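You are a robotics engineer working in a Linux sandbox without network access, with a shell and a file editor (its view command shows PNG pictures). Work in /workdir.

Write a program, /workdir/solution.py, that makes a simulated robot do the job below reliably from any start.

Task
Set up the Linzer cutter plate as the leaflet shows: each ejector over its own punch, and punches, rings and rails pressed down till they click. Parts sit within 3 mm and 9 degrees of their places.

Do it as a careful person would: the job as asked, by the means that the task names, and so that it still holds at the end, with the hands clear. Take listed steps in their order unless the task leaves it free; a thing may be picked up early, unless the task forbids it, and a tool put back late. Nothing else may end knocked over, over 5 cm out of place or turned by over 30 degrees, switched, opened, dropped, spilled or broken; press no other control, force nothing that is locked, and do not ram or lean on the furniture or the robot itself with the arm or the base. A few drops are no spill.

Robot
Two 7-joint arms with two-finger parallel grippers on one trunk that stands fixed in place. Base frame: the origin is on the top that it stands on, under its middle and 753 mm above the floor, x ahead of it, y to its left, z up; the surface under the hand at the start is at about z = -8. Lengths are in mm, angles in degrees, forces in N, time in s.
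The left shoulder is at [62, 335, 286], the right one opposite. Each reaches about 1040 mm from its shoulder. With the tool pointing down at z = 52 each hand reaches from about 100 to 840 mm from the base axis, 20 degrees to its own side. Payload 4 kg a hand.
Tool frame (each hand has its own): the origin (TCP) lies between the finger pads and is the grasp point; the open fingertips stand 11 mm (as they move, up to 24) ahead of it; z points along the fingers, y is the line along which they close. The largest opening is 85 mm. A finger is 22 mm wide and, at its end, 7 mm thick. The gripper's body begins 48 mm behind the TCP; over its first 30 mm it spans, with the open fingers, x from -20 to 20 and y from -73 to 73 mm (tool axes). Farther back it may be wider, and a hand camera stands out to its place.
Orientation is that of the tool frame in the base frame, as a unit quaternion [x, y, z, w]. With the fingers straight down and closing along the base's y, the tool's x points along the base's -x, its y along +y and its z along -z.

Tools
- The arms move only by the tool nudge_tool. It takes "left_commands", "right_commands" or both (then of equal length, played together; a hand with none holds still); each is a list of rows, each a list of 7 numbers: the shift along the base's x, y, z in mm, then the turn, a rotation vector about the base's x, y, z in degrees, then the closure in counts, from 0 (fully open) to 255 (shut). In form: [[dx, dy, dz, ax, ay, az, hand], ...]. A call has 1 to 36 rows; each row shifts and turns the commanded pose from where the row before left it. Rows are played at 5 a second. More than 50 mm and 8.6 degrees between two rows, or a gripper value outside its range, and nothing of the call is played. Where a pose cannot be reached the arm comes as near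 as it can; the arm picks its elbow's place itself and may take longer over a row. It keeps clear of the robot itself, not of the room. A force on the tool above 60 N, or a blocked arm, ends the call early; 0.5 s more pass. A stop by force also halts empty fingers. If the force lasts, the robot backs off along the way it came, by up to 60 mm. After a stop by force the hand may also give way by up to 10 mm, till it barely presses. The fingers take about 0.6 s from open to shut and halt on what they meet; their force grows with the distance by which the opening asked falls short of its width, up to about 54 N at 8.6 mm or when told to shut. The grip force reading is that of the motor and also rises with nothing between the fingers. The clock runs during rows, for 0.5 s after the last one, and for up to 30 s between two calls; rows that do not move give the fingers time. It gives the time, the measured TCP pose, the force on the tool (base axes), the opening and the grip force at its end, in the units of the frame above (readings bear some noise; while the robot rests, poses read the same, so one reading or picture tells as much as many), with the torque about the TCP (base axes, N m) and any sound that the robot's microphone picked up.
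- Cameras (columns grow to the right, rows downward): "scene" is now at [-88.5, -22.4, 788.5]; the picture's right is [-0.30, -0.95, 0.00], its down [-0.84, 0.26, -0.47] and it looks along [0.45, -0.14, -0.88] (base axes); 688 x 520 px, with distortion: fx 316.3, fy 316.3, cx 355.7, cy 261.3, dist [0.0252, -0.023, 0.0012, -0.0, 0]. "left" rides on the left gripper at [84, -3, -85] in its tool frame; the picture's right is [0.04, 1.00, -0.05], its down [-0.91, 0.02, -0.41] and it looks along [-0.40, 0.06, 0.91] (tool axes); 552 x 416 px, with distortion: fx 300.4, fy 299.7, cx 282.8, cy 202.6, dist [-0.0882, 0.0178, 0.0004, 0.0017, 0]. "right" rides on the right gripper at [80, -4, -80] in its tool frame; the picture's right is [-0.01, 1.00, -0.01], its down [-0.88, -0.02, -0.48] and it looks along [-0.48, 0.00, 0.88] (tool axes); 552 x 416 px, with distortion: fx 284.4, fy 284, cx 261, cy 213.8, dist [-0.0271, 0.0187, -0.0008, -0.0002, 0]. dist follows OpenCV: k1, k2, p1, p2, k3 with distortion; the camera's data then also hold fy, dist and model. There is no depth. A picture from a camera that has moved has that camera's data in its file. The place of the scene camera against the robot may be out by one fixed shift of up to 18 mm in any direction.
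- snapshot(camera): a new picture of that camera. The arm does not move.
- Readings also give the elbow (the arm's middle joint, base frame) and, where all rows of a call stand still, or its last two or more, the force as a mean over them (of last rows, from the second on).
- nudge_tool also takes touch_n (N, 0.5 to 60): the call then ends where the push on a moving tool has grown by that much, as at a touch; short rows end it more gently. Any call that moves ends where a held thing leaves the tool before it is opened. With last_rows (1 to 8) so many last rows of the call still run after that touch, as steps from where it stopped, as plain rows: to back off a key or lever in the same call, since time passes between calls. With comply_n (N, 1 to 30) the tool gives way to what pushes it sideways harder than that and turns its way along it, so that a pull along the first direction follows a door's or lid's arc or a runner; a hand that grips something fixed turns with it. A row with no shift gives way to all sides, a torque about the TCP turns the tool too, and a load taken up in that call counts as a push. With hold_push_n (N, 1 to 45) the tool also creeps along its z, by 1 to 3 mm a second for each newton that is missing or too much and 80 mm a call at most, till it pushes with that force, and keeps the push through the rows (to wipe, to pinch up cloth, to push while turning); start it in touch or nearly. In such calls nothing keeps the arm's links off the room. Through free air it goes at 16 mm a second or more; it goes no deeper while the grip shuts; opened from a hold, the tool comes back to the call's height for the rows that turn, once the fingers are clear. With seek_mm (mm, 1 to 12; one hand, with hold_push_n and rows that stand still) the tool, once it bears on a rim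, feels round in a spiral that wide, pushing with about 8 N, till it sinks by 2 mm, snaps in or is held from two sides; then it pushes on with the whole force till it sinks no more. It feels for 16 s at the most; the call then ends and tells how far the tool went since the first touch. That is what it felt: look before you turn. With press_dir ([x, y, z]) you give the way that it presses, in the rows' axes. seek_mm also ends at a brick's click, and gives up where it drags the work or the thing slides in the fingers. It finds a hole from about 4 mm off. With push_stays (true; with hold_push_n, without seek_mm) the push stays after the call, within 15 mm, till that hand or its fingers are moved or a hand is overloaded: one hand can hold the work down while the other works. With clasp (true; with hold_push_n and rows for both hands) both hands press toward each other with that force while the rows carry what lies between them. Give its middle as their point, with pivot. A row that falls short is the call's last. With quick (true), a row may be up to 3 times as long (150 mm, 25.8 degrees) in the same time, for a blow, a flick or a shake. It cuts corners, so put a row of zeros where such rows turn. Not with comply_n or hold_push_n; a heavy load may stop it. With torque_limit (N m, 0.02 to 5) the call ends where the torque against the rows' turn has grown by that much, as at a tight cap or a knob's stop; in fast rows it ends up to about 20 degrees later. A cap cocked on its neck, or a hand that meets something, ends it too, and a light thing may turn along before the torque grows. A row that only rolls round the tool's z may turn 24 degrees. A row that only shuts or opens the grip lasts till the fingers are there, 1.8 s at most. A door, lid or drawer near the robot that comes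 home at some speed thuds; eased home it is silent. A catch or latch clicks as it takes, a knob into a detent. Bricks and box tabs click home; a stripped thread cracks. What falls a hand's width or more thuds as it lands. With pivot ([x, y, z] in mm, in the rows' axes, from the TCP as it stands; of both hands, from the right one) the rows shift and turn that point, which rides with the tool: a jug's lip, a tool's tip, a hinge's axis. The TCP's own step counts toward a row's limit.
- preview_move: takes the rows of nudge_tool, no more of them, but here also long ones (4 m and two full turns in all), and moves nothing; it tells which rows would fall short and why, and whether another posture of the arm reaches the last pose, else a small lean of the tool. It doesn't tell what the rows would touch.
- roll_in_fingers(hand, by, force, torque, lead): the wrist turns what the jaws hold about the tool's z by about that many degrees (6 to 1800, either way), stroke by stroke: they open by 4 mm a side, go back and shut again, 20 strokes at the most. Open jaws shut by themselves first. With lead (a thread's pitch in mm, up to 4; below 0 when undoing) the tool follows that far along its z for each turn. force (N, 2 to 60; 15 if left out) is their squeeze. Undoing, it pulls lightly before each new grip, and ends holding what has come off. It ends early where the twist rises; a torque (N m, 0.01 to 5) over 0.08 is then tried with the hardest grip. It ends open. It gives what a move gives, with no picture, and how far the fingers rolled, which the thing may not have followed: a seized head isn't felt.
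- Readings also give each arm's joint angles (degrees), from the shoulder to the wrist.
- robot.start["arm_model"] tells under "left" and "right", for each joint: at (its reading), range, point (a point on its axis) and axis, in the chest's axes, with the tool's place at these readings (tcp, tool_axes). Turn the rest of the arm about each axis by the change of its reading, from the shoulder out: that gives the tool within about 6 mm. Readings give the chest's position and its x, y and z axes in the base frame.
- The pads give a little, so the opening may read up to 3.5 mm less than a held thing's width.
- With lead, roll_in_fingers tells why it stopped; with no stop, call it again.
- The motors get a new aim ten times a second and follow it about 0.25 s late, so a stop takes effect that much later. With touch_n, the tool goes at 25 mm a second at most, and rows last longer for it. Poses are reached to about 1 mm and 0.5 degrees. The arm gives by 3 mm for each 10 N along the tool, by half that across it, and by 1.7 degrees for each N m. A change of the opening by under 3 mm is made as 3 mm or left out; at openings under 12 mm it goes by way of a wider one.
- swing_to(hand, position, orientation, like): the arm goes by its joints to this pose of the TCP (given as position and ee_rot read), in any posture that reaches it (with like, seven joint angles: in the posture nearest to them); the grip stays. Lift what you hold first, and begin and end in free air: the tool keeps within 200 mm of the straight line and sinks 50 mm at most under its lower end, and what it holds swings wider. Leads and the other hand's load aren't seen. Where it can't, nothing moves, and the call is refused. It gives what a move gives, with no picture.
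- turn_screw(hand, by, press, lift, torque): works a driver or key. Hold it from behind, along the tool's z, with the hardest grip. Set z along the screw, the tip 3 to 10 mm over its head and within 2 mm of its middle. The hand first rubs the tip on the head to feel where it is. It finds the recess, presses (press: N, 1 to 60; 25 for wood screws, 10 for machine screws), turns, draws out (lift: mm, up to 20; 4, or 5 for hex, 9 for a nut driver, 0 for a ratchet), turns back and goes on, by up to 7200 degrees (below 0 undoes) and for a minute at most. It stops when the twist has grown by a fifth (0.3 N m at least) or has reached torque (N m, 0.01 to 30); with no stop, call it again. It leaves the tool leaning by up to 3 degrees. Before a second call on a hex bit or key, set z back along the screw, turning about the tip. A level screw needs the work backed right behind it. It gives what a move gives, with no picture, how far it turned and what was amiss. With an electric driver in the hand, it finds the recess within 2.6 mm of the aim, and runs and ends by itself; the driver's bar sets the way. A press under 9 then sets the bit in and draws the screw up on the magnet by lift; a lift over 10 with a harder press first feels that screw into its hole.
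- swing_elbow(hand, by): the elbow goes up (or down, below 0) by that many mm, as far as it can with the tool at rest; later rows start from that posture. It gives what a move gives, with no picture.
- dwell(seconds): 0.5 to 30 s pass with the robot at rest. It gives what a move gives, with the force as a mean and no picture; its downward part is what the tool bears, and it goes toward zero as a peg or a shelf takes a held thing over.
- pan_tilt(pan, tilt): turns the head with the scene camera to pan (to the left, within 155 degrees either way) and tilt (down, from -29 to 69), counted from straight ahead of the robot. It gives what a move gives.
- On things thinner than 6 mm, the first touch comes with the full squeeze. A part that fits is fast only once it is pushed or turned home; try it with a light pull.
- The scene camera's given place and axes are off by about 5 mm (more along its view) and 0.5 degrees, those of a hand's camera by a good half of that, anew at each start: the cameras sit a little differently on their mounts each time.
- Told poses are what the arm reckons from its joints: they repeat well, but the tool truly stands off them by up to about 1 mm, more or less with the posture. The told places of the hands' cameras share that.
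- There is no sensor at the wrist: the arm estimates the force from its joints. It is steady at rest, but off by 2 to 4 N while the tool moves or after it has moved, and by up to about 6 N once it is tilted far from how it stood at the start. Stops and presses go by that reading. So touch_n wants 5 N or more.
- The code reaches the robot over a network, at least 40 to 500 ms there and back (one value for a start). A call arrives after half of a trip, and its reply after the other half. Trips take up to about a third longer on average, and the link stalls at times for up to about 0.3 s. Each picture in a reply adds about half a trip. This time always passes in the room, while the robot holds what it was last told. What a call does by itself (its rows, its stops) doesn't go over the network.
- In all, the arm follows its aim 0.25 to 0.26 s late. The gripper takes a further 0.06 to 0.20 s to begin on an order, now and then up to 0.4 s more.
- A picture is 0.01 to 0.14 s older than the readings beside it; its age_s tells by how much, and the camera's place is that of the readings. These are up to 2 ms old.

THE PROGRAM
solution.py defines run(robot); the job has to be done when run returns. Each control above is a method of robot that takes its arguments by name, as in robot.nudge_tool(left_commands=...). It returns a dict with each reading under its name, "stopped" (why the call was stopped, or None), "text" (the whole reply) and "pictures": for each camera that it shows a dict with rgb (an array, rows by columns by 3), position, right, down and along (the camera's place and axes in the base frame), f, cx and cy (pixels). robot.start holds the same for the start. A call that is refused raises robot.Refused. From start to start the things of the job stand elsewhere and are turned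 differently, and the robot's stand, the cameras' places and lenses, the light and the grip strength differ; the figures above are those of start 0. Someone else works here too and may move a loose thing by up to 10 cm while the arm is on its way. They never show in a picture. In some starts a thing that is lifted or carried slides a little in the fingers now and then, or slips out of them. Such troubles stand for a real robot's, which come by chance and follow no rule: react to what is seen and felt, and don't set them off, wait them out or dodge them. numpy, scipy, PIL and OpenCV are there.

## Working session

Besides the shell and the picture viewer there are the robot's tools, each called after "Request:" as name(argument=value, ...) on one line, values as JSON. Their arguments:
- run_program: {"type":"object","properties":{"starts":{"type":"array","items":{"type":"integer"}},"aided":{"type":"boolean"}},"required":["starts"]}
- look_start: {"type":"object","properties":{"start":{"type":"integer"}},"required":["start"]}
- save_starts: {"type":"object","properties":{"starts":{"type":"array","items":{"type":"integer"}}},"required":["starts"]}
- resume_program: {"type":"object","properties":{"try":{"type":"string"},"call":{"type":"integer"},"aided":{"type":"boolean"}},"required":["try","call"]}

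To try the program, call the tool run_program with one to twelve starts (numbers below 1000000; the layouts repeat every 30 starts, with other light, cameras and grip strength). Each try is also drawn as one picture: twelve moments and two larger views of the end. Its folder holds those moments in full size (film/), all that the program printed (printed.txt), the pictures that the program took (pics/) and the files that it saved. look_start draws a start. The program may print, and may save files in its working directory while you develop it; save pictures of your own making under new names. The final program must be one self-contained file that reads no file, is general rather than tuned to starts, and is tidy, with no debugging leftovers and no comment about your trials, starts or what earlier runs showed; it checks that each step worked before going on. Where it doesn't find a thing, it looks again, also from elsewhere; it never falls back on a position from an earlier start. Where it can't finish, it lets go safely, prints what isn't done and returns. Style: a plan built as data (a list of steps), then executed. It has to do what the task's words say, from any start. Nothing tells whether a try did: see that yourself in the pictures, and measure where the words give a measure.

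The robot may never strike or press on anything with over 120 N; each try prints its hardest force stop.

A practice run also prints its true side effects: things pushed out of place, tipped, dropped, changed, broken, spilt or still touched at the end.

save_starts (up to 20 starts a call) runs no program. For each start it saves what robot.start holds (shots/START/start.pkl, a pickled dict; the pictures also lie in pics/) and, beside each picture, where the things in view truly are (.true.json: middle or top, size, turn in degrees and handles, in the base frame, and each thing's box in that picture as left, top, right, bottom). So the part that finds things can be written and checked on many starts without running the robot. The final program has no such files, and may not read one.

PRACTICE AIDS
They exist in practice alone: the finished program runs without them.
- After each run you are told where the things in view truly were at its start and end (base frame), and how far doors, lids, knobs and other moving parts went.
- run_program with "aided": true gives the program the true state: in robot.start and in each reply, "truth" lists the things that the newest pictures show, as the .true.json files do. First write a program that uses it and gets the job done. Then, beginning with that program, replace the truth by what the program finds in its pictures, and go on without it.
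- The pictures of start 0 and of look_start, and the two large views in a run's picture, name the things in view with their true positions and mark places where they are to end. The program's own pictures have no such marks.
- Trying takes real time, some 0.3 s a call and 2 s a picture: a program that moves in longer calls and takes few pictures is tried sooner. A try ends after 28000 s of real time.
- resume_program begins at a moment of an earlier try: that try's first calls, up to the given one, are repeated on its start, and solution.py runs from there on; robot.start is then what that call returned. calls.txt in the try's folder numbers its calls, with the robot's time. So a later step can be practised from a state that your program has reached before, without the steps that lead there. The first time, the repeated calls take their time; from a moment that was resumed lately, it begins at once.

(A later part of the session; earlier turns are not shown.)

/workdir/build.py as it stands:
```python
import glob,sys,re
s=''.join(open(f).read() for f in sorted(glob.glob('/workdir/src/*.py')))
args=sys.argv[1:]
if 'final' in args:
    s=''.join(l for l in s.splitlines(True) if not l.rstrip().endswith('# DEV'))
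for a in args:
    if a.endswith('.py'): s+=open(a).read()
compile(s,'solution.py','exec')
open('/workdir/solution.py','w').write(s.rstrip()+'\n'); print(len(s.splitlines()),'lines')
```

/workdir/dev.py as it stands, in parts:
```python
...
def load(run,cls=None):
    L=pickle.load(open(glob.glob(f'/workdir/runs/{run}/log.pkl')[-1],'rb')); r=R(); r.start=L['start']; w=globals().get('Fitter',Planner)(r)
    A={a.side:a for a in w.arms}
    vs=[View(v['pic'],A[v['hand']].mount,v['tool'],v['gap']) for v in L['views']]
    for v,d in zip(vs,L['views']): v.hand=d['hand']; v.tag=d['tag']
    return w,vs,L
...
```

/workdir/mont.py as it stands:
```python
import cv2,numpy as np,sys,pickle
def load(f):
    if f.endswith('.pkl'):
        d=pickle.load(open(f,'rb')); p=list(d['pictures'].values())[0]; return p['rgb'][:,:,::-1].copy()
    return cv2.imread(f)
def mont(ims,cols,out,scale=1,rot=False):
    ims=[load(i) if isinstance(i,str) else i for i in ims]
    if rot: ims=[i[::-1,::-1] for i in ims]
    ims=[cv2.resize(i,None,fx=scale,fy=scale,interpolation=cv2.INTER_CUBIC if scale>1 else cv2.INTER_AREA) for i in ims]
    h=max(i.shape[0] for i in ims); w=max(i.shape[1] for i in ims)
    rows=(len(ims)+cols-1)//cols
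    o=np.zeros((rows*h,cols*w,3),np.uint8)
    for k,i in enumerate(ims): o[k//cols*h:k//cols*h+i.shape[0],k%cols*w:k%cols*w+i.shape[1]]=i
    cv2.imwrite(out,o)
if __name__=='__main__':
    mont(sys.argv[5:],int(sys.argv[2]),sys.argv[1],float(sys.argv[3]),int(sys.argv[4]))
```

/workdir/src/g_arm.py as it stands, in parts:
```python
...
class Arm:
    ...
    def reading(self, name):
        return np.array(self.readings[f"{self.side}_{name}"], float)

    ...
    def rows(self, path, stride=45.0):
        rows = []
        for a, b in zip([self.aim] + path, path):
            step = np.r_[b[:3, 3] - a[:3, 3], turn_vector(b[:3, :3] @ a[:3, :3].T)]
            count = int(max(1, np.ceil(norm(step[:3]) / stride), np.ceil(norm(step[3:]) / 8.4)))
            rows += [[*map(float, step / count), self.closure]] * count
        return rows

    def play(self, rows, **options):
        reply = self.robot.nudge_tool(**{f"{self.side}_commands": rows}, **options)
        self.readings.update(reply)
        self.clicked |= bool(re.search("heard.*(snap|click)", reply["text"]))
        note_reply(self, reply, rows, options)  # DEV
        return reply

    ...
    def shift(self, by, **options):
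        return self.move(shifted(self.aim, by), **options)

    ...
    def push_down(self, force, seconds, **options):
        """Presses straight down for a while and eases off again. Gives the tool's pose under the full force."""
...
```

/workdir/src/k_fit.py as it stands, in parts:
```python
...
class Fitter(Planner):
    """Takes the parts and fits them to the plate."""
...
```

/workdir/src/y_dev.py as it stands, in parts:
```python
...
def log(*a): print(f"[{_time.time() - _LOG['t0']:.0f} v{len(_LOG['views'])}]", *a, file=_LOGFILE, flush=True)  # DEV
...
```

```bash
cd /workdir && cat runs/011_start1/printed.txt | tail -20; cat > t6.py <<'E'
from dev import *
L=pickle.load(open('runs/011_start1/log.pkl','rb'))
for k in (37,42,47,53,len(L['views'])-1):
    v=L['views'][k]; print(k,v['tag'],v['clock'])
    for t in v['truth'] or []: print('   ',t)
E
python3 t6.py | cut -c1-260; sed -n 295,350p runs/011_start1/calls.txt | cut -c1-160
```

```text
Trying again: the plate has moved.
Trying again: the plate has moved.
Trying again: the plate has moved.
Trying again: the plate has moved.
Trying again: the plate has moved.
37 verify 584.3
    {'name': 'star ejector', 'centre': [357.0, 56.0, 27.0], 'size': [43.0, 43.0, 15.0], 'yaw': -17.0, 'tilt': 0, 'foot_top_z': [19.0, 34.0]}
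    {'name': 'heart ejector', 'centre': [357.0, -20.0, 27.0], 'size': [43.0, 43.0, 15.0], 'yaw': -90.0, 'tilt': 0, 'foot_top_z': [19.0, 34.0]}
    {'name': 'diamond ejector', 'centre': [357.0, -94.0, 27.0], 'size': [43.0, 43.0, 15.0], 'yaw': 90.0, 'tilt': 0, 'foot_top_z': [19.0, 34.0]}
    {'name': 'star punch', 'centre': [357.0, 54.0, 29.0], 'size': [26.0, 25.0, 29.0], 'yaw': -162.0, 'tilt': 0, 'foot_top_z': [14.0, 43.0]}
    {'name': 'fluted ring', 'centre': [357.0, 55.0, 29.0], 'size': [51.0, 51.0, 29.0], 'yaw': 180.0, 'tilt': 0, 'foot_top_z': [14.0, 43.0]}
    {'name': 'heart punch', 'centre': [356.0, -20.0, 29.0], 'size': [25.0, 23.0, 29.0], 'yaw': -90.0, 'tilt': 0, 'foot_top_z': [14.0, 43.0]}
    {'name': 'fluted ring', 'centre': [201.0, -233.0, 22.0], 'size': [51.0, 51.0, 29.0], 'yaw': 21.0, 'tilt': 19, 'foot_top_z': [-3.0, 46.0]}
    {'name': 'diamond punch', 'centre': [356.0, -94.0, 29.0], 'size': [21.0, 28.0, 29.0], 'yaw': -90.0, 'tilt': 0, 'foot_top_z': [14.0, 43.0]}
    {'name': 'fluted ring', 'centre': [182.0, -133.0, 14.0], 'size': [51.0, 51.0, 29.0], 'yaw': 29.0, 'tilt': 0, 'foot_top_z': [0.0, 29.0]}
    {'name': 'roller rail', 'centre': [415.0, -274.0, 21.0], 'size': [222.0, 18.0, 29.0], 'yaw': -104.0, 'tilt': 90, 'foot_top_z': [12.0, 31.0]}
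    {'name': 'roller rail', 'centre': [277.0, -352.0, 21.0], 'size': [222.0, 18.0, 29.0], 'yaw': 74.0, 'tilt': 90, 'foot_top_z': [12.0, 31.0]}
    {'name': 'cutter plate', 'centre': [357.0, -20.0, 14.0], 'size': [242.0, 141.0, 28.0], 'yaw': -90.0, 'tilt': 0, 'foot_top_z': [0.0, 28.0]}
    {'name': 'punch board', 'centre': [359.0, 257.0, 6.0], 'size': [272.0, 272.0, 13.0], 'yaw': -90.0, 'tilt': 0, 'foot_top_z': [0.0, 12.0]}
    {'name': 'cutter plate leaflet', 'centre': [600.0, -20.0, 136.0], 'size': [430.0, 197.0, 272.0], 'yaw': -90.0, 'tilt': 0, 'foot_top_z': [0.0, 272.0]}
    {'name': 'ring board', 'centre': [354.0, -293.0, 6.0], 'size': [272.0, 272.0, 13.0], 'yaw': -90.0, 'tilt': 0, 'foot_top_z': [0.0, 12.0]}
42 verify 641.6
    {'name': 'star ejector', 'centre': [357.0, 56.0, 27.0], 'size': [43.0, 43.0, 15.0], 'yaw': -17.0, 'tilt': 0, 'foot_top_z': [19.0, 34.0]}
    {'name': 'heart ejector', 'centre': [357.0, -20.0, 27.0], 'size': [43.0, 43.0, 15.0], 'yaw': -90.0, 'tilt': 0, 'foot_top_z': [19.0, 34.0]}
    {'name': 'diamond ejector', 'centre': [357.0, -94.0, 27.0], 'size': [43.0, 43.0, 15.0], 'yaw': 90.0, 'tilt': 0, 'foot_top_z': [19.0, 34.0]}
    {'name': 'star punch', 'centre': [357.0, 54.0, 29.0], 'size': [26.0, 25.0, 29.0], 'yaw': -162.0, 'tilt': 0, 'foot_top_z': [14.0, 43.0]}
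    {'name': 'fluted ring', 'centre': [357.0, 55.0, 29.0], 'size': [51.0, 51.0, 29.0], 'yaw': 180.0, 'tilt': 0, 'foot_top_z': [14.0, 43.0]}
    {'name': 'heart punch', 'centre': [356.0, -20.0, 29.0], 'size': [25.0, 23.0, 29.0], 'yaw': -90.0, 'tilt': 0, 'foot_top_z': [14.0, 43.0]}
    {'name': 'fluted ring', 'centre': [201.0, -233.0, 22.0], 'size': [51.0, 51.0, 29.0], 'yaw': 21.0, 'tilt': 19, 'foot_top_z': [-3.0, 46.0]}
    {'name': 'diamond punch', 'centre': [356.0, -94.0, 29.0], 'size': [21.0, 28.0, 29.0], 'yaw': -90.0, 'tilt': 0, 'foot_top_z': [14.0, 43.0]}
    {'name': 'fluted ring', 'centre': [357.0, -20.0, 29.0], 'size': [51.0, 51.0, 29.0], 'yaw': 89.0, 'tilt': 0, 'foot_top_z': [14.0, 43.0]}
    {'name': 'roller rail', 'centre': [415.0, -274.0, 21.0], 'size': [222.0, 18.0, 29.0], 'yaw': -104.0, 'tilt': 90, 'foot_top_z': [12.0, 31.0]}
    {'name': 'roller rail', 'centre': [277.0, -352.0, 21.0], 'size': [222.0, 18.0, 29.0], 'yaw': 74.0, 'tilt': 90, 'foot_top_z': [12.0, 31.0]}
    {'name': 'cutter plate', 'centre': [357.0, -20.0, 14.0], 'size': [242.0, 141.0, 28.0], 'yaw': -90.0, 'tilt': 0, 'foot_top_z': [0.0, 28.0]}
    {'name': 'green towel', 'centre': [297.0, -601.0, 26.0], 'corners': [[193.0, -650.0, 14.0], [381.0, -657.0, 13.0], [443.0, -579.0, 5.0], [194.0, -567.0, 4.0]], 'top_z': 76.0, 'own_corners': [[333.0, -561.0, 4.0], [192.0, -643.0, 27.0], [317.0, -544.0, 2.0]
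    {'name': 'cutter plate leaflet', 'centre': [600.0, -20.0, 136.0], 'size': [430.0, 197.0, 272.0], 'yaw': -90.0, 'tilt': 0, 'foot_top_z': [0.0, 272.0]}
    {'name': 'ring board', 'centre': [354.0, -293.0, 6.0], 'size': [272.0, 272.0, 13.0], 'yaw': -90.0, 'tilt': 0, 'foot_top_z': [0.0, 12.0]}
    {'name': 'punch board', 'centre': [359.0, 257.0, 6.0], 'size': [272.0, 272.0, 13.0], 'yaw': -90.0, 'tilt': 0, 'foot_top_z': [0.0, 12.0]}
47 verify 707.2
    {'name': 'star ejector', 'centre': [357.0, 55.0, 27.0], 'size': [43.0, 43.0, 15.0], 'yaw': -17.0, 'tilt': 0, 'foot_top_z': [19.0, 34.0]}
    {'name': 'heart ejector', 'centre': [357.0, -20.0, 27.0], 'size': [43.0, 43.0, 15.0], 'yaw': -90.0, 'tilt': 0, 'foot_top_z': [19.0, 34.0]}
    {'name': 'diamond ejector', 'centre': [357.0, -95.0, 27.0], 'size': [43.0, 43.0, 15.0], 'yaw': 90.0, 'tilt': 0, 'foot_top_z': [19.0, 34.0]}
    {'name': 'star punch', 'centre': [357.0, 54.0, 29.0], 'size': [26.0, 25.0, 29.0], 'yaw': -162.0, 'tilt': 0, 'foot_top_z': [14.0, 43.0]}
    {'name': 'fluted ring', 'centre': [357.0, 55.0, 29.0], 'size': [51.0, 51.0, 29.0], 'yaw': 180.0, 'tilt': 0, 'foot_top_z': [14.0, 43.0]}
    {'name': 'heart punch', 'centre': [356.0, -20.0, 29.0], 'size': [25.0, 23.0, 29.0], 'yaw': -90.0, 'tilt': 0, 'foot_top_z': [14.0, 43.0]}
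    {'name': 'fluted ring', 'centre': [356.0, -95.0, 29.0], 'size': [51.0, 51.0, 29.0], 'yaw': 59.0, 'tilt': 0, 'foot_top_z': [14.0, 43.0]}
    {'name': 'diamond punch', 'centre': [357.0, -95.0, 29.0], 'size': [21.0, 28.0, 29.0], 'yaw': -90.0, 'tilt': 0, 'foot_top_z': [14.0, 43.0]}
    {'name': 'fluted ring', 'centre': [357.0, -21.0, 29.0], 'size': [51.0, 51.0, 29.0], 'yaw': 89.0, 'tilt': 0, 'foot_top_z': [14.0, 43.0]}
    {'name': 'roller rail', 'centre': [415.0, -274.0, 21.0], 'size': [222.0, 18.0, 29.0], 'yaw': -104.0, 'tilt': 90, 'foot_top_z': [12.0, 31.0]}
    {'name': 'roller rail', 'centre': [277.0, -352.0, 21.0], 'size': [222.0, 18.0, 29.0], 'yaw': 74.0, 'tilt': 90, 'foot_top_z': [12.0, 31.0]}
    {'name': 'cutter plate', 'centre': [357.0, -20.0, 14.0], 'size': [242.0, 141.0, 28.0], 'yaw': -90.0, 'tilt': 0, 'foot_top_z': [0.0, 28.0]}
    {'name': 'green towel', 'centre': [297.0, -601.0, 26.0], 'corners': [[193.0, -650.0, 14.0], [381.0, -657.0, 13.0], [443.0, -579.0, 5.0], [194.0, -567.0, 4.0]], 'top_z': 76.0, 'own_corners': [[333.0, -561.0, 4.0], [192.0, -643.0, 27.0], [317.0, -544.0, 2.0]
    {'name': 'cutter plate leaflet', 'centre': [600.0, -20.0, 136.0], 'size': [430.0, 197.0, 272.0], 'yaw': -90.0, 'tilt': 0, 'foot_top_z': [0.0, 272.0]}
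    {'name': 'ring board', 'centre': [354.0, -293.0, 6.0], 'size': [272.0, 272.0, 13.0], 'yaw': -90.0, 'tilt': 0, 'foot_top_z': [0.0, 12.0]}
    {'name': 'punch board', 'centre': [359.0, 257.0, 6.0], 'size': [272.0, 272.0, 13.0], 'yaw': -90.0, 'tilt': 0, 'foot_top_z': [0.0, 12.0]}
53 verify 797.9
    {'name': 'star ejector', 'centre': [357.0, 55.0, 27.0], 'size': [43.0, 43.0, 15.0], 'yaw': -17.0, 'tilt': 0, 'foot_top_z': [19.0, 34.0]}
    {'name': 'heart ejector', 'centre': [357.0, -20.0, 27.0], 'size': [43.0, 43.0, 15.0], 'yaw': -90.0, 'tilt': 0, 'foot_top_z': [19.0, 34.0]}
    {'name': 'diamond ejector', 'centre': [357.0, -95.0, 27.0], 'size': [43.0, 43.0, 15.0], 'yaw': 90.0, 'tilt': 0, 'foot_top_z': [19.0, 34.0]}
    {'name': 'star punch', 'centre': [357.0, 54.0, 29.0], 'size': [26.0, 25.0, 29.0], 'yaw': -162.0, 'tilt': 0, 'foot_top_z': [14.0, 43.0]}
    {'name': 'fluted ring', 'centre': [357.0, 55.0, 29.0], 'size': [51.0, 51.0, 29.0], 'yaw': 180.0, 'tilt': 0, 'foot_top_z': [14.0, 43.0]}
    {'name': 'heart punch', 'centre': [356.0, -20.0, 29.0], 'size': [25.0, 23.0, 29.0], 'yaw': -90.0, 'tilt': 0, 'foot_top_z': [14.0, 43.0]}
    {'name': 'fluted ring', 'centre': [356.0, -95.0, 29.0], 'size': [51.0, 51.0, 29.0], 'yaw': 60.0, 'tilt': 0, 'foot_top_z': [14.0, 43.0]}
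    {'name': 'diamond punch', 'centre': [357.0, -95.0, 29.0], 'size': [21.0, 28.0, 29.0], 'yaw': -90.0, 'tilt': 0, 'foot_top_z': [14.0, 43.0]}
    {'name': 'fluted ring', 'centre': [357.0, -21.0, 29.0], 'size': [51.0, 51.0, 29.0], 'yaw': 89.0, 'tilt': 0, 'foot_top_z': [14.0, 43.0]}
    {'name': 'roller rail', 'centre': [415.0, -20.0, 29.0], 'size': [222.0, 18.0, 29.0], 'yaw': -90.0, 'tilt': 0, 'foot_top_z': [14.0, 43.0]}
    {'name': 'roller rail', 'centre': [277.0, -352.0, 21.0], 'size': [222.0, 18.0, 29.0], 'yaw': 74.0, 'tilt': 90, 'foot_top_z': [12.0, 31.0]}
    {'name': 'cutter plate', 'centre': [357.0, -20.0, 14.0], 'size': [242.0, 141.0, 28.0], 'yaw': -90.0, 'tilt': 0, 'foot_top_z': [0.0, 28.0]}
    {'name': 'cutter plate leaflet', 'centre': [600.0, -20.0, 136.0], 'size': [430.0, 197.0, 272.0], 'yaw': -90.0, 'tilt': 0, 'foot_top_z': [0.0, 272.0]}
    {'name': 'green towel', 'centre': [297.0, -601.0, 26.0], 'corners': [[193.0, -650.0, 14.0], [381.0, -657.0, 13.0], [443.0, -579.0, 5.0], [194.0, -567.0, 4.0]], 'top_z': 76.0, 'own_corners': [[333.0, -561.0, 4.0], [192.0, -643.0, 27.0], [317.0, -544.0, 2.0]
    {'name': 'ring board', 'centre': [354.0, -293.0, 6.0], 'size': [272.0, 272.0, 13.0], 'yaw': -90.0, 'tilt': 0, 'foot_top_z': [0.0, 12.0]}
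    {'name': 'punch board', 'centre': [359.0, 257.0, 6.0], 'size': [272.0, 272.0, 13.0], 'yaw': -90.0, 'tilt': 0, 'foot_top_z': [0.0, 12.0]}
84 verify 1165.8
    {'name': 'star ejector', 'centre': [355.0, 51.0, 27.0], 'size': [43.0, 43.0, 15.0], 'yaw': -18.0, 'tilt': 0, 'foot_top_z': [19.0, 34.0]}
    {'name': 'heart ejector', 'centre': [354.0, -24.0, 27.0], 'size': [43.0, 43.0, 15.0], 'yaw': -91.0, 'tilt': 0, 'foot_top_z': [19.0, 34.0]}
    {'name': 'diamond ejector', 'centre': [353.0, -98.0, 27.0], 'size': [43.0, 43.0, 15.0], 'yaw': 90.0, 'tilt': 0, 'foot_top_z': [19.0, 34.0]}
    {'name': 'star punch', 'centre': [355.0, 51.0, 29.0], 'size': [26.0, 25.0, 29.0], 'yaw': -162.0, 'tilt': 0, 'foot_top_z': [14.0, 43.0]}
    {'name': 'fluted ring', 'centre': [355.0, 51.0, 29.0], 'size': [51.0, 51.0, 29.0], 'yaw': 179.0, 'tilt': 0, 'foot_top_z': [14.0, 43.0]}
    {'name': 'heart punch', 'centre': [353.0, -23.0, 29.0], 'size': [25.0, 23.0, 29.0], 'yaw': -91.0, 'tilt': 0, 'foot_top_z': [14.0, 43.0]}
    {'name': 'fluted ring', 'centre': [353.0, -97.0, 29.0], 'size': [51.0, 51.0, 29.0], 'yaw': 59.0, 'tilt': 0, 'foot_top_z': [14.0, 43.0]}
    {'name': 'diamond punch', 'centre': [353.0, -98.0, 29.0], 'size': [21.0, 28.0, 29.0], 'yaw': -90.0, 'tilt': 0, 'foot_top_z': [14.0, 43.0]}
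    {'name': 'fluted ring', 'centre': [354.0, -24.0, 29.0], 'size': [51.0, 51.0, 29.0], 'yaw': 89.0, 'tilt': 0, 'foot_top_z': [14.0, 43.0]}
    {'name': 'roller rail', 'centre': [412.0, -24.0, 29.0], 'size': [222.0, 18.0, 29.0], 'yaw': -90.0, 'tilt': 0, 'foot_top_z': [14.0, 43.0]}
    {'name': 'roller rail', 'centre': [295.0, -23.0, 29.0], 'size': [222.0, 18.0, 29.0], 'yaw': 90.0, 'tilt': 180, 'foot_top_z': [14.0, 43.0]}
    {'name': 'cutter plate', 'centre': [354.0, -23.0, 14.0], 'size': [242.0, 141.0, 28.0], 'yaw': -91.0, 'tilt': 0, 'foot_top_z': [0.0, 28.0]}
    {'name': 'green towel', 'centre': [297.0, -601.0, 26.0], 'corners': [[193.0, -650.0, 14.0], [381.0, -657.0, 13.0], [443.0, -579.0, 5.0], [194.0, -567.0, 4.0]], 'top_z': 76.0, 'own_corners': [[333.0, -561.0, 4.0], [192.0, -643.0, 27.0], [317.0, -544.0, 2.0]
    {'name': 'punch board', 'centre': [359.0, 257.0, 6.0], 'size': [272.0, 272.0, 13.0], 'yaw': -90.0, 'tilt': 0, 'foot_top_z': [0.0, 12.0]}
    {'name': 'ring board', 'centre': [354.0, -293.0, 6.0], 'size': [272.0, 272.0, 13.0], 'yaw': -90.0, 'tilt': 0, 'foot_top_z': [0.0, 12.0]}
    {'name': 'cutter plate leaflet', 'centre': [600.0, -20.0, 136.0], 'size': [430.0, 197.0, 272.0], 'yaw': -90.0, 'tilt': 0, 'foot_top_z': [0.0, 272.0]}
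295 554.6 s nudge_tool
296 555.6 s nudge_tool
297 557.9 s nudge_tool
298 559.9 s nudge_tool
299 561.5 s nudge_tool
300 561.9 s preview_move
301 564.8 s nudge_tool
302 565.1 s snapshot
303 566.9 s nudge_tool
304 568.0 s nudge_tool
305 569.0 s nudge_tool
306 572.3 s nudge_tool
307 575.1 s nudge_tool
308 576.6 s nudge_tool
309 577.8 s nudge_tool
310 578.9 s nudge_tool
311 581.0 s nudge_tool
312 582.8 s nudge_tool
313 584.3 s nudge_tool
314 584.7 s snapshot
315 585.5 s preview_move
316 590.4 s nudge_tool
317 590.7 s preview_move
318 596.0 s nudge_tool
319 596.4 s snapshot
320 596.9 s preview_move
321 603.0 s nudge_tool
322 603.4 s snapshot
323 604.2 s preview_move
324 607.0 s nudge_tool
325 607.4 s snapshot
326 609.0 s nudge_tool
327 610.3 s nudge_tool
328 611.4 s nudge_tool
329 613.6 s nudge_tool
330 615.6 s nudge_tool
331 617.2 s nudge_tool
332 617.6 s preview_move
333 620.9 s nudge_tool
334 621.2 s snapshot
335 623.0 s nudge_tool
336 624.0 s nudge_tool
337 625.1 s nudge_tool
338 626.1 s nudge_tool
339 627.2 s nudge_tool
340 630.5 s nudge_tool
341 633.3 s nudge_tool
342 634.9 s nudge_tool
343 635.9 s nudge_tool
344 637.0 s nudge_tool
345 638.3 s nudge_tool
346 640.1 s nudge_tool
347 641.6 s nudge_tool
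348 642.0 s snapshot
349 642.8 s preview_move
350 646.5 s nudge_tool
```

```bash
cd /workdir && grep -h -B2 -A6 "hold_push" runs/0*/log.txt | grep -v ease | grep -E "hold_push|lowered|pressed|sought" | cut -c1-250
```

```text
[162 v18] lowered off [-0.12  0.5   1.55] [ 0.04  0.22 -0.08] F [-1.  -0.2  2.3] gap 24.7 click False
[164 v18]   reply right 10 {'hold_push_n': 45, 'press_dir': [0, 0, -1]} 152.3 [357.6  55.2  50.5] F [ -9.8 -11.7  44.9] gap 24.7 ['heard: snap']
[164 v18] pressed off [0.08 0.1  0.25] [ 0.04  0.22 -0.08] F [ -9.8 -11.7  44.9] gap 24.7 click False
[98 v8] lowered off [-0.68  0.55 -0.81] [-0.05  0.    0.13] F [-0.5  2.4  0.3] gap 22.4 click False
[102 v8]   reply left 10 {'hold_push_n': 45, 'press_dir': [0, 0, -1]} 267.7 [358.2 -16.8  49.8] F [-8.7 14.4 45.7] gap 22.4 ['heard: snap']
[108 v8] pressed off [-0.38  0.25 -2.71] [ 0.33 -0.27  0.02] F [-1.3  3.5  2.4] gap 22.4 click True
[195 v17] lowered off [0.14 0.09 1.04] [-0.32  0.05 -0.34] F [-0.4 -0.1  0.8] gap 17.9 click False
[199 v17]   reply right 10 {'hold_push_n': 45, 'press_dir': [0, 0, -1]} 372.2 [356.7 -93.8  50.5] F [-11.6  -7.2  43.7] gap 17.9 ['heard: snap']
[203 v17] pressed off [-0.36  0.09 -0.06] [ 0.01 -0.21 -0.34] F [-3.4  0.3  0.6] gap 17.9 click True
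[384 v37] lowered off [-0.47 -0.45  0.88] [-0.05 -0.23 -0.04] F [-1.9 -2.3  2.9] gap 49.0 click False
[393 v37]   reply right 10 {'hold_push_n': 45, 'press_dir': [0, 0, -1]} 575.1 [356.7  55.2  49.8] F [-10.7 -14.5  44.6] gap 49.0 ['heard: snap']
[404 v37] pressed off [-1.07 -0.85 -0.12] [-0.18 -0.13  0.08] F [-3.3 -3.7  4.2] gap 49.0 click True
[454 v42] lowered off [-0.42 -0.24  0.17] [ 0.14 -0.22  0.05] F [-0.5 -0.4  1.3] gap 49.0 click False
[464 v42]   reply left 10 {'hold_push_n': 45, 'press_dir': [0, 0, -1]} 633.3 [356.4 -20.   49.4] F [-8.5 11.4 46.3] gap 49.0 []
[476 v42] pressed off [-0.52 -0.44 -0.53] [ 0.1  -0.11 -0.06] F [-1.  -0.2  1.3] gap 49.0 click False
[528 v47] lowered off [ 0.03 -0.18  0.91] [-0.21 -0.02  0.24] F [-0.1 -0.6  3.5] gap 49.0 click False
[539 v47]   reply left 10 {'hold_push_n': 45, 'press_dir': [0, 0, -1]} 697.6 [361.1 -90.3  47.5] F [-8.6  9.8 45.8] gap 49.0 []
[558 v47] pressed off [ 0.03 -0.88  0.81] [-0.29  0.03 -0.02] F [-0.1  0.1  3.3] gap 49.0 click False
[654 v53] lowered off [-0.33  0.21  1.43] [0.31 0.25 0.14] F [-1.7  1.4  2.7] gap 17.9 click False
[664 v53]   reply left 10 {'hold_push_n': 45, 'press_dir': [0, 0, -1]} 788.8 [415.3 -19.   49.7] F [-12.6  11.   45.7] gap 17.9 ['heard: snap']
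[676 v53] pressed off [-0.53  0.51  0.33] [ 0.47  0.25 -0.02] F [-2.6  2.   4.5] gap 17.9 click True
[1010 v84] lowered off [0.11 0.51 2.8 ] [0.15 0.07 0.03] F [-0.8  0.5  0.1] gap 17.9 click False
[1091 v84]   reply left 5 {'hold_push_n': 45, 'press_dir': [0, 0, -1], 'seek_mm': 2.5} 1153.2 [295.3 -16.3  51.1] F [ 3.4 -2.2  7.2] gap 17.9 ['the left tool went since the first touch: [-3.4, -2.6, 0.0]']
[1095 v84] sought off [-3.29 -1.99  2.7 ] [ 0.07 -0.23 -0.25] F [ 3.4 -1.7  3.4] gap 17.9 click False
[1104 v84]   reply left 10 {'hold_push_n': 45, 'press_dir': [0, 0, -1]} 1157.1 [295.3 -16.   49.6] F [-2.   4.1 43.5] gap 17.9 ['heard: snap']
[1113 v84] pressed off [-3.39 -1.59  1.  ] [-0.67 -0.18 -0.42] F [ 2.9 -1.8  1.3] gap 17.9 click True
```

```bash
cd /workdir && cat > x1.py <<'E'

def run(robot):
    def go(rows, **k):
        r = robot.nudge_tool(left_commands=rows, **k)
        print(rows[0][:3], len(rows), k, np.array(r['left_position']), np.array(r['left_force']), [l for l in r['text'].split('\n') if not l.startswith(('left_', 'right_', 'chest', 'head', 'clock'))])
        return r
    def tr():
        r = robot.snapshot(camera='left')
        print([(t['name'][:8], t['centre'], t['tilt'], t['foot_top_z']) for t in r['truth'] if t['name'] in ('fluted ring', 'cutter plate') and abs(t['centre'][1] + 20) < 9], [l for l in r['text'].split('\n') if 'heard' in l])
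    tr()
    for f in (15, 30, 45):
        go([[0, 0, 0, 0, 0, 0, 255]] * 15, hold_push_n=f, press_dir=[0, 0, -1]); tr()
    go([[0, 0, 0, 0, 0, 0, 255]] * 25, hold_push_n=45, press_dir=[0, 0, -1]); tr()
    for k in range(3):
        go([[0, 0, -1, 0, 0, 0, 255]] + [[0, 0, 0, 0, 0, 0, 255]] * 4)
    tr()
    for k in range(6):
        go([[0, 0, 2, 0, 0, 0, 255]] * 3); tr()
E
python3 build.py x1.py
```

```text
1680 lines
```

Request:
resume_program(try="011_start1", call=340, aided=true)

```text
start 1: the program ran to its end; ended at 662 s after 25 calls; force stops 1, the hardest at 108 N; side effects: none; picture: runs/012_start1/film.png
truly, at the start (base frame, mm): star ejector middle [386.0, 337.0, 20.0], turned 65.0 degrees; heart ejector middle [240.0, 388.0, 20.0], turned -94.0 degrees; diamond ejector middle [411.0, 280.0, 20.0], turned 77.0 degrees; star punch middle [254.0, 280.0, 27.0], turned -130.0 degrees; fluted ring middle [315.0, -217.0, 27.0], turned -133.0 degrees; heart punch middle [465.0, 191.0, 24.0], turned -92.0 degrees; fluted ring middle [201.0, -233.0, 22.0], turned 21.0 degrees; diamond punch middle [230.0, 200.0, 23.0], turned 171.0 degrees; fluted ring middle [182.0, -133.0, 14.0], turned 29.0 degrees; roller rail middle [415.0, -274.0, 21.0], turned -104.0 degrees; roller rail middle [277.0, -352.0, 21.0], turned 74.0 degrees; cutter plate leaflet middle [600.0, -20.0, 136.0], turned -90.0 degrees; ring board middle [354.0, -293.0, 6.0], turned -90.0 degrees; punch board middle [359.0, 257.0, 6.0], turned -90.0 degrees; cutter plate middle [357.0, -18.0, 14.0], turned -90.0 degrees
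truly, at the end (base frame, mm): star ejector middle [386.0, 337.0, 20.0], turned 65.0 degrees; heart ejector middle [240.0, 388.0, 20.0], turned -94.0 degrees; diamond ejector middle [411.0, 280.0, 20.0], turned 77.0 degrees; star punch middle [356.0, 54.0, 29.0], turned -162.0 degrees; fluted ring middle [356.0, 54.0, 29.0], turned 180.0 degrees; heart punch middle [469.0, 168.0, 20.0], turned -123.0 degrees; fluted ring middle [200.0, -234.0, 22.0], turned 19.0 degrees; diamond punch middle [355.0, -95.0, 29.0], turned -89.0 degrees; fluted ring middle [182.0, -133.0, 14.0], turned 29.0 degrees; roller rail middle [443.0, -292.0, 21.0], turned -88.0 degrees; roller rail middle [276.0, -353.0, 21.0], turned 74.0 degrees; green towel middle [297.0, -601.0, 26.0], its own corners [[333.0, -561.0, 4.0], [192.0, -643.0, 27.0], [317.0, -544.0, 2.0], [443.0, -579.0, 5.0]], 16% lying open; cutter plate middle [355.0, -20.0, 14.0], turned -90.0 degrees; ring board middle [352.0, -294.0, 6.0], turned -90.0 degrees; cutter plate leaflet middle [623.0, -463.0, 136.0], turned -88.0 degrees; punch board middle [359.0, 257.0, 6.0], turned -90.0 degrees
l's z of: [70.0, -360.0]", 'hardest press of base, trunk or arm so far: 57 N', 'stops so far: 5, the hardest at 108 N']
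[('cutter p', [355.0, -20.0, 14.0], 0, [0.0, 28.0])] []
[0, 0, -1] 5 {} [ 604.8 -103.2   22.6] [-8.9 15.4 46.7] ["left joints allow a turn about the tool's z of: [70.0, -360.0]", 'hardest press of base, trunk or arm so far: 57 N', 'stops so far: 5, the hardest at 108 N']
[0, 0, -1] 5 {} [ 604.8 -103.2   22.6] [-9.4 15.8 48.1] ["left joints allow a turn about the tool's z of: [70.0, -360.0]", 'hardest press of base, trunk or arm so far: 57 N', 'stops so far: 5, the hardest at 108 N']
[0, 0, -1] 5 {} [ 604.9 -103.2   22.6] [-9.4 15.7 48.2] ["left joints allow a turn about the tool's z of: [70.0, -360.0]", 'hardest press of base, trunk or arm so far: 57 N', 'stops so far: 5, the hardest at 108 N']
[('cutter p', [355.0, -20.0, 14.0], 0, [0.0, 28.0])] []
[0, 0, 2] 3 {} [ 605.  -103.3   22.7] [-6.9 13.6 40.8] ["left joints allow a turn about the tool's z of: [70.0, -360.0]", 'hardest press of base, trunk or arm so far: 57 N', 'stops so far: 5, the hardest at 108 N']
[('cutter p', [355.0, -20.0, 14.0], 0, [0.0, 28.0])] []
[0, 0, 2] 3 {} [ 605.1 -103.4   22.8] [-4.  10.9 32.2] ["left joints allow a turn about the tool's z of: [70.0, -360.0]", 'hardest press of base, trunk or arm so far: 57 N', 'stops so far: 5, the hardest at 108 N']
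[('cutter p', [355.0, -20.0, 14.0], 0, [0.0, 28.0])] []
[0, 0, 2] 3 {} [ 605.3 -103.5   22.9] [-1.1  8.2 23.6] ["left joints allow a turn about the tool's z of: [70.0, -360.0]", 'hardest press of base, trunk or arm so far: 57 N', 'stops so far: 5, the hardest at 108 N']
[('cutter p', [355.0, -20.0, 14.0], 0, [0.0, 28.0])] []
[0, 0, 2] 3 {} [ 605.4 -103.6   23.1] [ 3.3  4.6 14.1] ["left joints allow a turn about the tool's z of: [70.0, -360.0]", 'hardest press of base, trunk or arm so far: 57 N', 'stops so far: 5, the hardest at 108 N']
[('cutter p', [355.0, -20.0, 14.0], 0, [0.0, 28.0])] []
[0, 0, 2] 3 {} [ 605.1 -103.7   23.3] [5.7 1.4 5.6] ["left joints allow a turn about the tool's z of: [70.0, -360.0]", 'hardest press of base, trunk or arm so far: 57 N', 'stops so far: 5, the hardest at 108 N']
[('cutter p', [355.0, -20.0, 14.0], 0, [0.0, 28.0])] []
[0, 0, 2] 3 {} [ 599.6 -104.6   23.4] [2.3 0.8 0. ] ["left joints allow a turn about the tool's z of: [70.0, -360.0]", 'hardest press of base, trunk or arm so far: 57 N', 'stops so far: 5, the hardest at 108 N']
[('cutter p', [355.0, -20.0, 14.0], 0, [0.0, 28.0])] []
```

```bash
cd /workdir && ls; cat > t6.py <<'E'
from dev import *
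L=pickle.load(open('runs/011_start1/log.pkl','rb'))
ims=[cv2.resize(L['views'][k]['pic']['rgb'][:,:,::-1],None,fx=1.6,fy=1.6,interpolation=cv2.INTER_CUBIC) for k in (47,53)]
cv2.imwrite('/tmp/a.png',np.hstack(ims))
E
python3 t6.py; cat shots/1/pics/000_scene.true.json | head -c 2500
```

```text
base.py
build.py
cfg.json
dev.py
ed.py
kin0.py
lst.py
lst.txt
lst2.py
m22.pkl
meas0.py
meas1.py
meas2.py
meas3.py
meas4.py
meas5.py
meas6.py
mont.py
pics
runs
shots
solution.py
src
start0
t1.py
t2.py
t3.py
t4.py
t5.py
t6.py
t_exp.py
t_survey.py
v
x1.py
{"time_s": 0.0, "things": [{"name": "star ejector", "centre": [386.0, 337.0, 20.0], "size": [43.0, 43.0, 15.0], "yaw": 65.0, "tilt": 0, "foot_top_z": [12.0, 28.0], "box": [248, 243, 263, 256]}, {"name": "heart ejector", "centre": [240.0, 388.0, 20.0], "size": [43.0, 43.0, 15.0], "yaw": -94.0, "tilt": 0, "foot_top_z": [12.0, 28.0], "box": [221, 283, 237, 298]}, {"name": "diamond ejector", "centre": [411.0, 280.0, 20.0], "size": [43.0, 43.0, 15.0], "yaw": 77.0, "tilt": 0, "foot_top_z": [12.0, 28.0], "box": [267, 236, 281, 249]}, {"name": "star punch", "centre": [254.0, 280.0, 27.0], "size": [26.0, 25.0, 29.0], "yaw": -130.0, "tilt": 0, "foot_top_z": [12.0, 42.0], "box": [259, 280, 270, 291]}, {"name": "fluted ring", "centre": [315.0, -217.0, 27.0], "size": [51.0, 51.0, 29.0], "yaw": -133.0, "tilt": 0, "foot_top_z": [12.0, 42.0], "box": [419, 260, 437, 279]}, {"name": "heart punch", "centre": [465.0, 191.0, 24.0], "size": [25.0, 23.0, 29.0], "yaw": -92.0, "tilt": 90, "foot_top_z": [12.0, 36.0], "box": [298, 224, 306, 235]}, {"name": "fluted ring", "centre": [201.0, -233.0, 22.0], "size": [51.0, 51.0, 29.0], "yaw": 21.0, "tilt": 19, "foot_top_z": [-3.0, 46.0], "box": [428, 296, 448, 313]}, {"name": "diamond punch", "centre": [230.0, 200.0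, 23.0], "size": [21.0, 28.0, 29.0], "yaw": 171.0, "tilt": 90, "foot_top_z": [12.0, 34.0], "box": [285, 287, 298, 299]}, {"name": "fluted ring", "centre": [182.0, -133.0, 14.0], "size": [51.0, 51.0, 29.0], "yaw": 29.0, "tilt": 0, "foot_top_z": [0.0, 29.0], "box": [394, 301, 412, 321]}, {"name": "roller rail", "centre": [415.0, -274.0, 21.0], "size": [222.0, 18.0, 29.0], "yaw": -104.0, "tilt": 90, "foot_top_z": [12.0, 31.0], "box": [407, 232, 477, 256]}, {"name": "roller rail", "centre": [277.0, -352.0, 21.0], "size": [222.0, 18.0, 29.0], "yaw": 74.0, "tilt": 90, "foot_top_z": [12.0, 31.0], "box": [435, 267, 514, 297]}, {"name": "cutter plate leaflet", "centre": [600.0, -20.0, 136.0], "size": [430.0, 197.0, 272.0], "yaw": -90.0, "tilt": 0, "foot_top_z": [0.0, 272.0], "box": [297, 125, 441, 226]}, {"name": "ring board", "centre": [354.0, -293.0, 6.0], "size": [272.0, 272.0, 13.0], "yaw": -90.0, "tilt": 0, "foot_top_z": [0.0, 12.0], "box": [404, 226, 502, 303]}, {"name": "punch board", "centre": [359.0, 257.0, 6.0], "size": [272.0, 272.0, 13.0], "yaw": -90.0, "tilt": 0, "foot_top_z": [0.0, 12.0], "box": [228, 224, 325, 299]}, {"name": "cutter plate", "centre": [357.0, -18.0, 14.0], "size": [242.0, 141.0, 28.0], "yaw": -90.0, "til
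```

View /tmp/a.png

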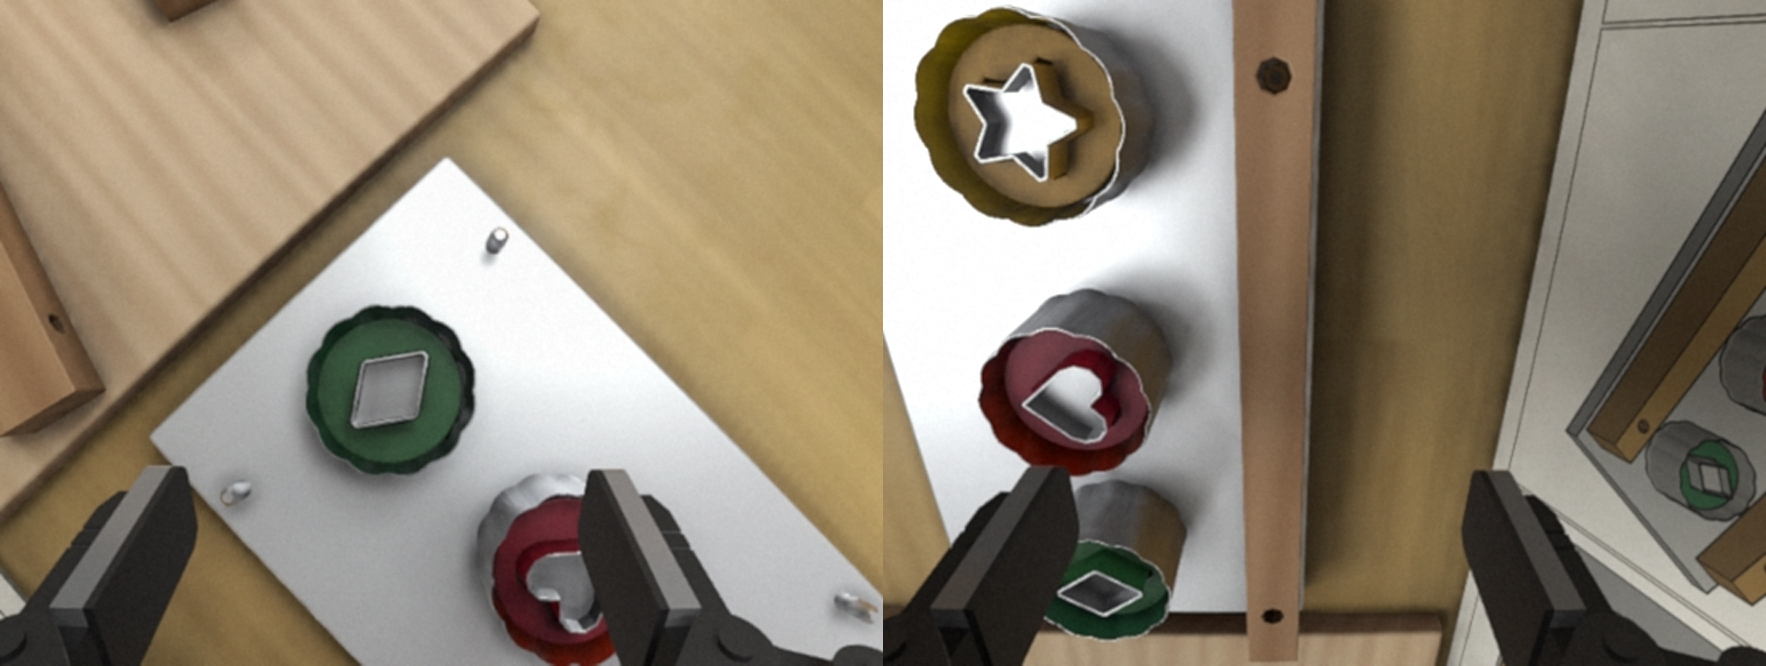

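```bash
cd /workdir && cat > x1.py <<'E'

_insert_let_go = Fitter.let_go
def _let_go(self, arm, spare=10.0, back=40.0):
    if spare == 8 and not arm.clicked:
        print('no click', arm.side)
        arm.push_down(45, 6); print(' long press', arm.clicked)
        if not arm.clicked:
            arm.play([[0.0] * 6 + [255]] * 5, hold_push_n=45, press_dir=[0, 0, -1])
            for k in range(6):
                if arm.reading('force')[2] < 52: arm.play([[0, 0, -1, 0, 0, 0, 255]] + [[0.0] * 6 + [255]] * 3)
            print(' hard press', arm.reading('force'), arm.clicked)
            arm.push_down(10, 2)
        if not arm.clicked:
            arm.shift(8 * Z, stride=2); r = self.robot.snapshot(camera=arm.side)
            print(' pull', arm.reading('force'), [(t['name'][:8], t['centre'], t['tilt'], t['foot_top_z']) for t in r['truth'] if t['name'] in ('fluted ring', 'cutter plate')])
            arm.shift(-8 * Z, stride=2, touch_n=7)
            arm.push_down(25, 3); print(' again 25', arm.clicked)
            arm.push_down(45, 3); print(' again 45', arm.clicked)
    elif spare == 8: print('click', arm.side)
    _insert_let_go(self, arm, spare, back)
Fitter.let_go = _let_go
E
echo '{"skip":[0,1,2,3,4,5],"until":9}' > cfg.json; python3 build.py x1.py
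```

```text
1683 lines
```

Request:
run_program(starts=[1,3], aided=true)

```text
start 1: the program ran to its end; ended at 324 s after 190 calls; force stops 0; side effects: none; picture: runs/013_start1/film.png
truly, at the start (base frame, mm): star ejector middle [386.0, 337.0, 20.0], turned 65.0 degrees; heart ejector middle [240.0, 388.0, 20.0], turned -94.0 degrees; diamond ejector middle [411.0, 280.0, 20.0], turned 77.0 degrees; star punch middle [254.0, 280.0, 27.0], turned -130.0 degrees; fluted ring middle [315.0, -217.0, 27.0], turned -133.0 degrees; heart punch middle [465.0, 191.0, 24.0], turned -92.0 degrees; fluted ring middle [201.0, -233.0, 22.0], turned 21.0 degrees; diamond punch middle [230.0, 200.0, 23.0], turned 171.0 degrees; fluted ring middle [182.0, -133.0, 14.0], turned 29.0 degrees; roller rail middle [415.0, -274.0, 21.0], turned -104.0 degrees; roller rail middle [277.0, -352.0, 21.0], turned 74.0 degrees; cutter plate leaflet middle [600.0, -20.0, 136.0], turned -90.0 degrees; ring board middle [354.0, -293.0, 6.0], turned -90.0 degrees; punch board middle [359.0, 257.0, 6.0], turned -90.0 degrees; cutter plate middle [357.0, -18.0, 14.0], turned -90.0 degrees
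truly, at the end (base frame, mm): heart ejector middle [240.0, 388.0, 20.0], turned -94.0 degrees; star punch middle [254.0, 280.0, 27.0], turned -130.0 degrees; fluted ring middle [358.0, 56.0, 29.0], turned -90.0 degrees; fluted ring middle [201.0, -233.0, 22.0], turned 21.0 degrees; diamond punch middle [230.0, 200.0, 23.0], turned 171.0 degrees; fluted ring middle [357.0, -18.0, 29.0], turned 29.0 degrees; roller rail middle [415.0, -274.0, 21.0], turned -104.0 degrees; roller rail middle [277.0, -352.0, 21.0], turned 74.0 degrees; ring board middle [354.0, -293.0, 6.0], turned -90.0 degrees; green towel middle [297.0, -601.0, 26.0], its own corners [[333.0, -561.0, 4.0], [192.0, -643.0, 27.0], [317.0, -544.0, 2.0], [443.0, -579.0, 5.0]], 16% lying open; cutter plate middle [357.0, -18.0, 14.0], turned -91.0 degrees; cutter plate leaflet middle [600.0, -20.0, 136.0], turned -90.0 degrees
click right
click left
Trying again: the left hand has no clear way.
Trying again: the left hand has no clear way.
Trying again: the left hand has no clear way.
Trying again: the left hand has no clear way.
Trying again: the left hand has no clear way.
Trying again: the left hand has no clear way.
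Trying again: the left hand has no clear way.
Trying again: the left hand has no clear way.
Trying again: the left hand has no clear way.
Trying again: the left hand has no clear way.
NOT DONE ring

start 3: the program ran to its end; ended at 354 s after 196 calls; force stops 0; side effects: none; picture: runs/013_start3/film.png
truly, at the start (base frame, mm): star ejector middle [175.0, 405.0, 0.0], turned -179.0 degrees; heart ejector middle [385.0, 353.0, 12.0], turned -38.0 degrees; diamond ejector middle [438.0, 409.0, 12.0], turned -122.0 degrees; star punch middle [209.0, 147.0, 8.0], turned -144.0 degrees; fluted ring middle [287.0, -173.0, 19.0], turned -99.0 degrees; heart punch middle [356.0, 469.0, 16.0], turned -16.0 degrees; fluted ring middle [185.0, -50.0, 8.0], turned 1.0 degrees; diamond punch middle [286.0, 242.0, 15.0], turned 25.0 degrees; fluted ring middle [306.0, -366.0, 19.0], turned 82.0 degrees; roller rail middle [366.0, -243.0, 19.0], turned 92.0 degrees; roller rail middle [190.0, -290.0, 8.0], turned -100.0 degrees; cutter plate leaflet middle [579.0, 58.0, 124.0], turned -90.0 degrees; ring board middle [351.0, -255.0, -2.0], turned -76.0 degrees; punch board middle [326.0, 359.0, -2.0], turned -86.0 degrees; cutter plate middle [333.0, 37.0, 7.0], turned -88.0 degrees
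truly, at the end (base frame, mm): star ejector middle [175.0, 405.0, 0.0], turned -179.0 degrees; heart ejector middle [385.0, 353.0, 12.0], turned -38.0 degrees; diamond ejector middle [438.0, 409.0, 12.0], turned -122.0 degrees; star punch middle [209.0, 147.0, 8.0], turned -144.0 degrees; fluted ring middle [334.0, 116.0, 23.0], turned -118.0 degrees; heart punch middle [356.0, 469.0, 16.0], turned -16.0 degrees; fluted ring middle [335.0, 36.0, 23.0], turned -59.0 degrees; diamond punch middle [286.0, 242.0, 15.0], turned 25.0 degrees; fluted ring middle [337.0, -44.0, 23.0], turned 61.0 degrees; roller rail middle [366.0, -243.0, 19.0], turned 92.0 degrees; roller rail middle [141.0, -249.0, 2.0], turned -91.0 degrees; cutter plate middle [335.0, 36.0, 7.0], turned -89.0 degrees; ring board middle [351.0, -255.0, -2.0], turned -76.0 degrees; punch board middle [326.0, 359.0, -2.0], turned -86.0 degrees; cutter plate leaflet middle [579.0, 58.0, 124.0], turned -90.0 degrees
click right
click right
Trying again: the fingers met something on their way to the ring.
Trying again: the fingers met something on their way to the ring.
Trying again: the fingers met something on their way to the ring.
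Trying again: the fingers met something on their way to the ring.
click right
```

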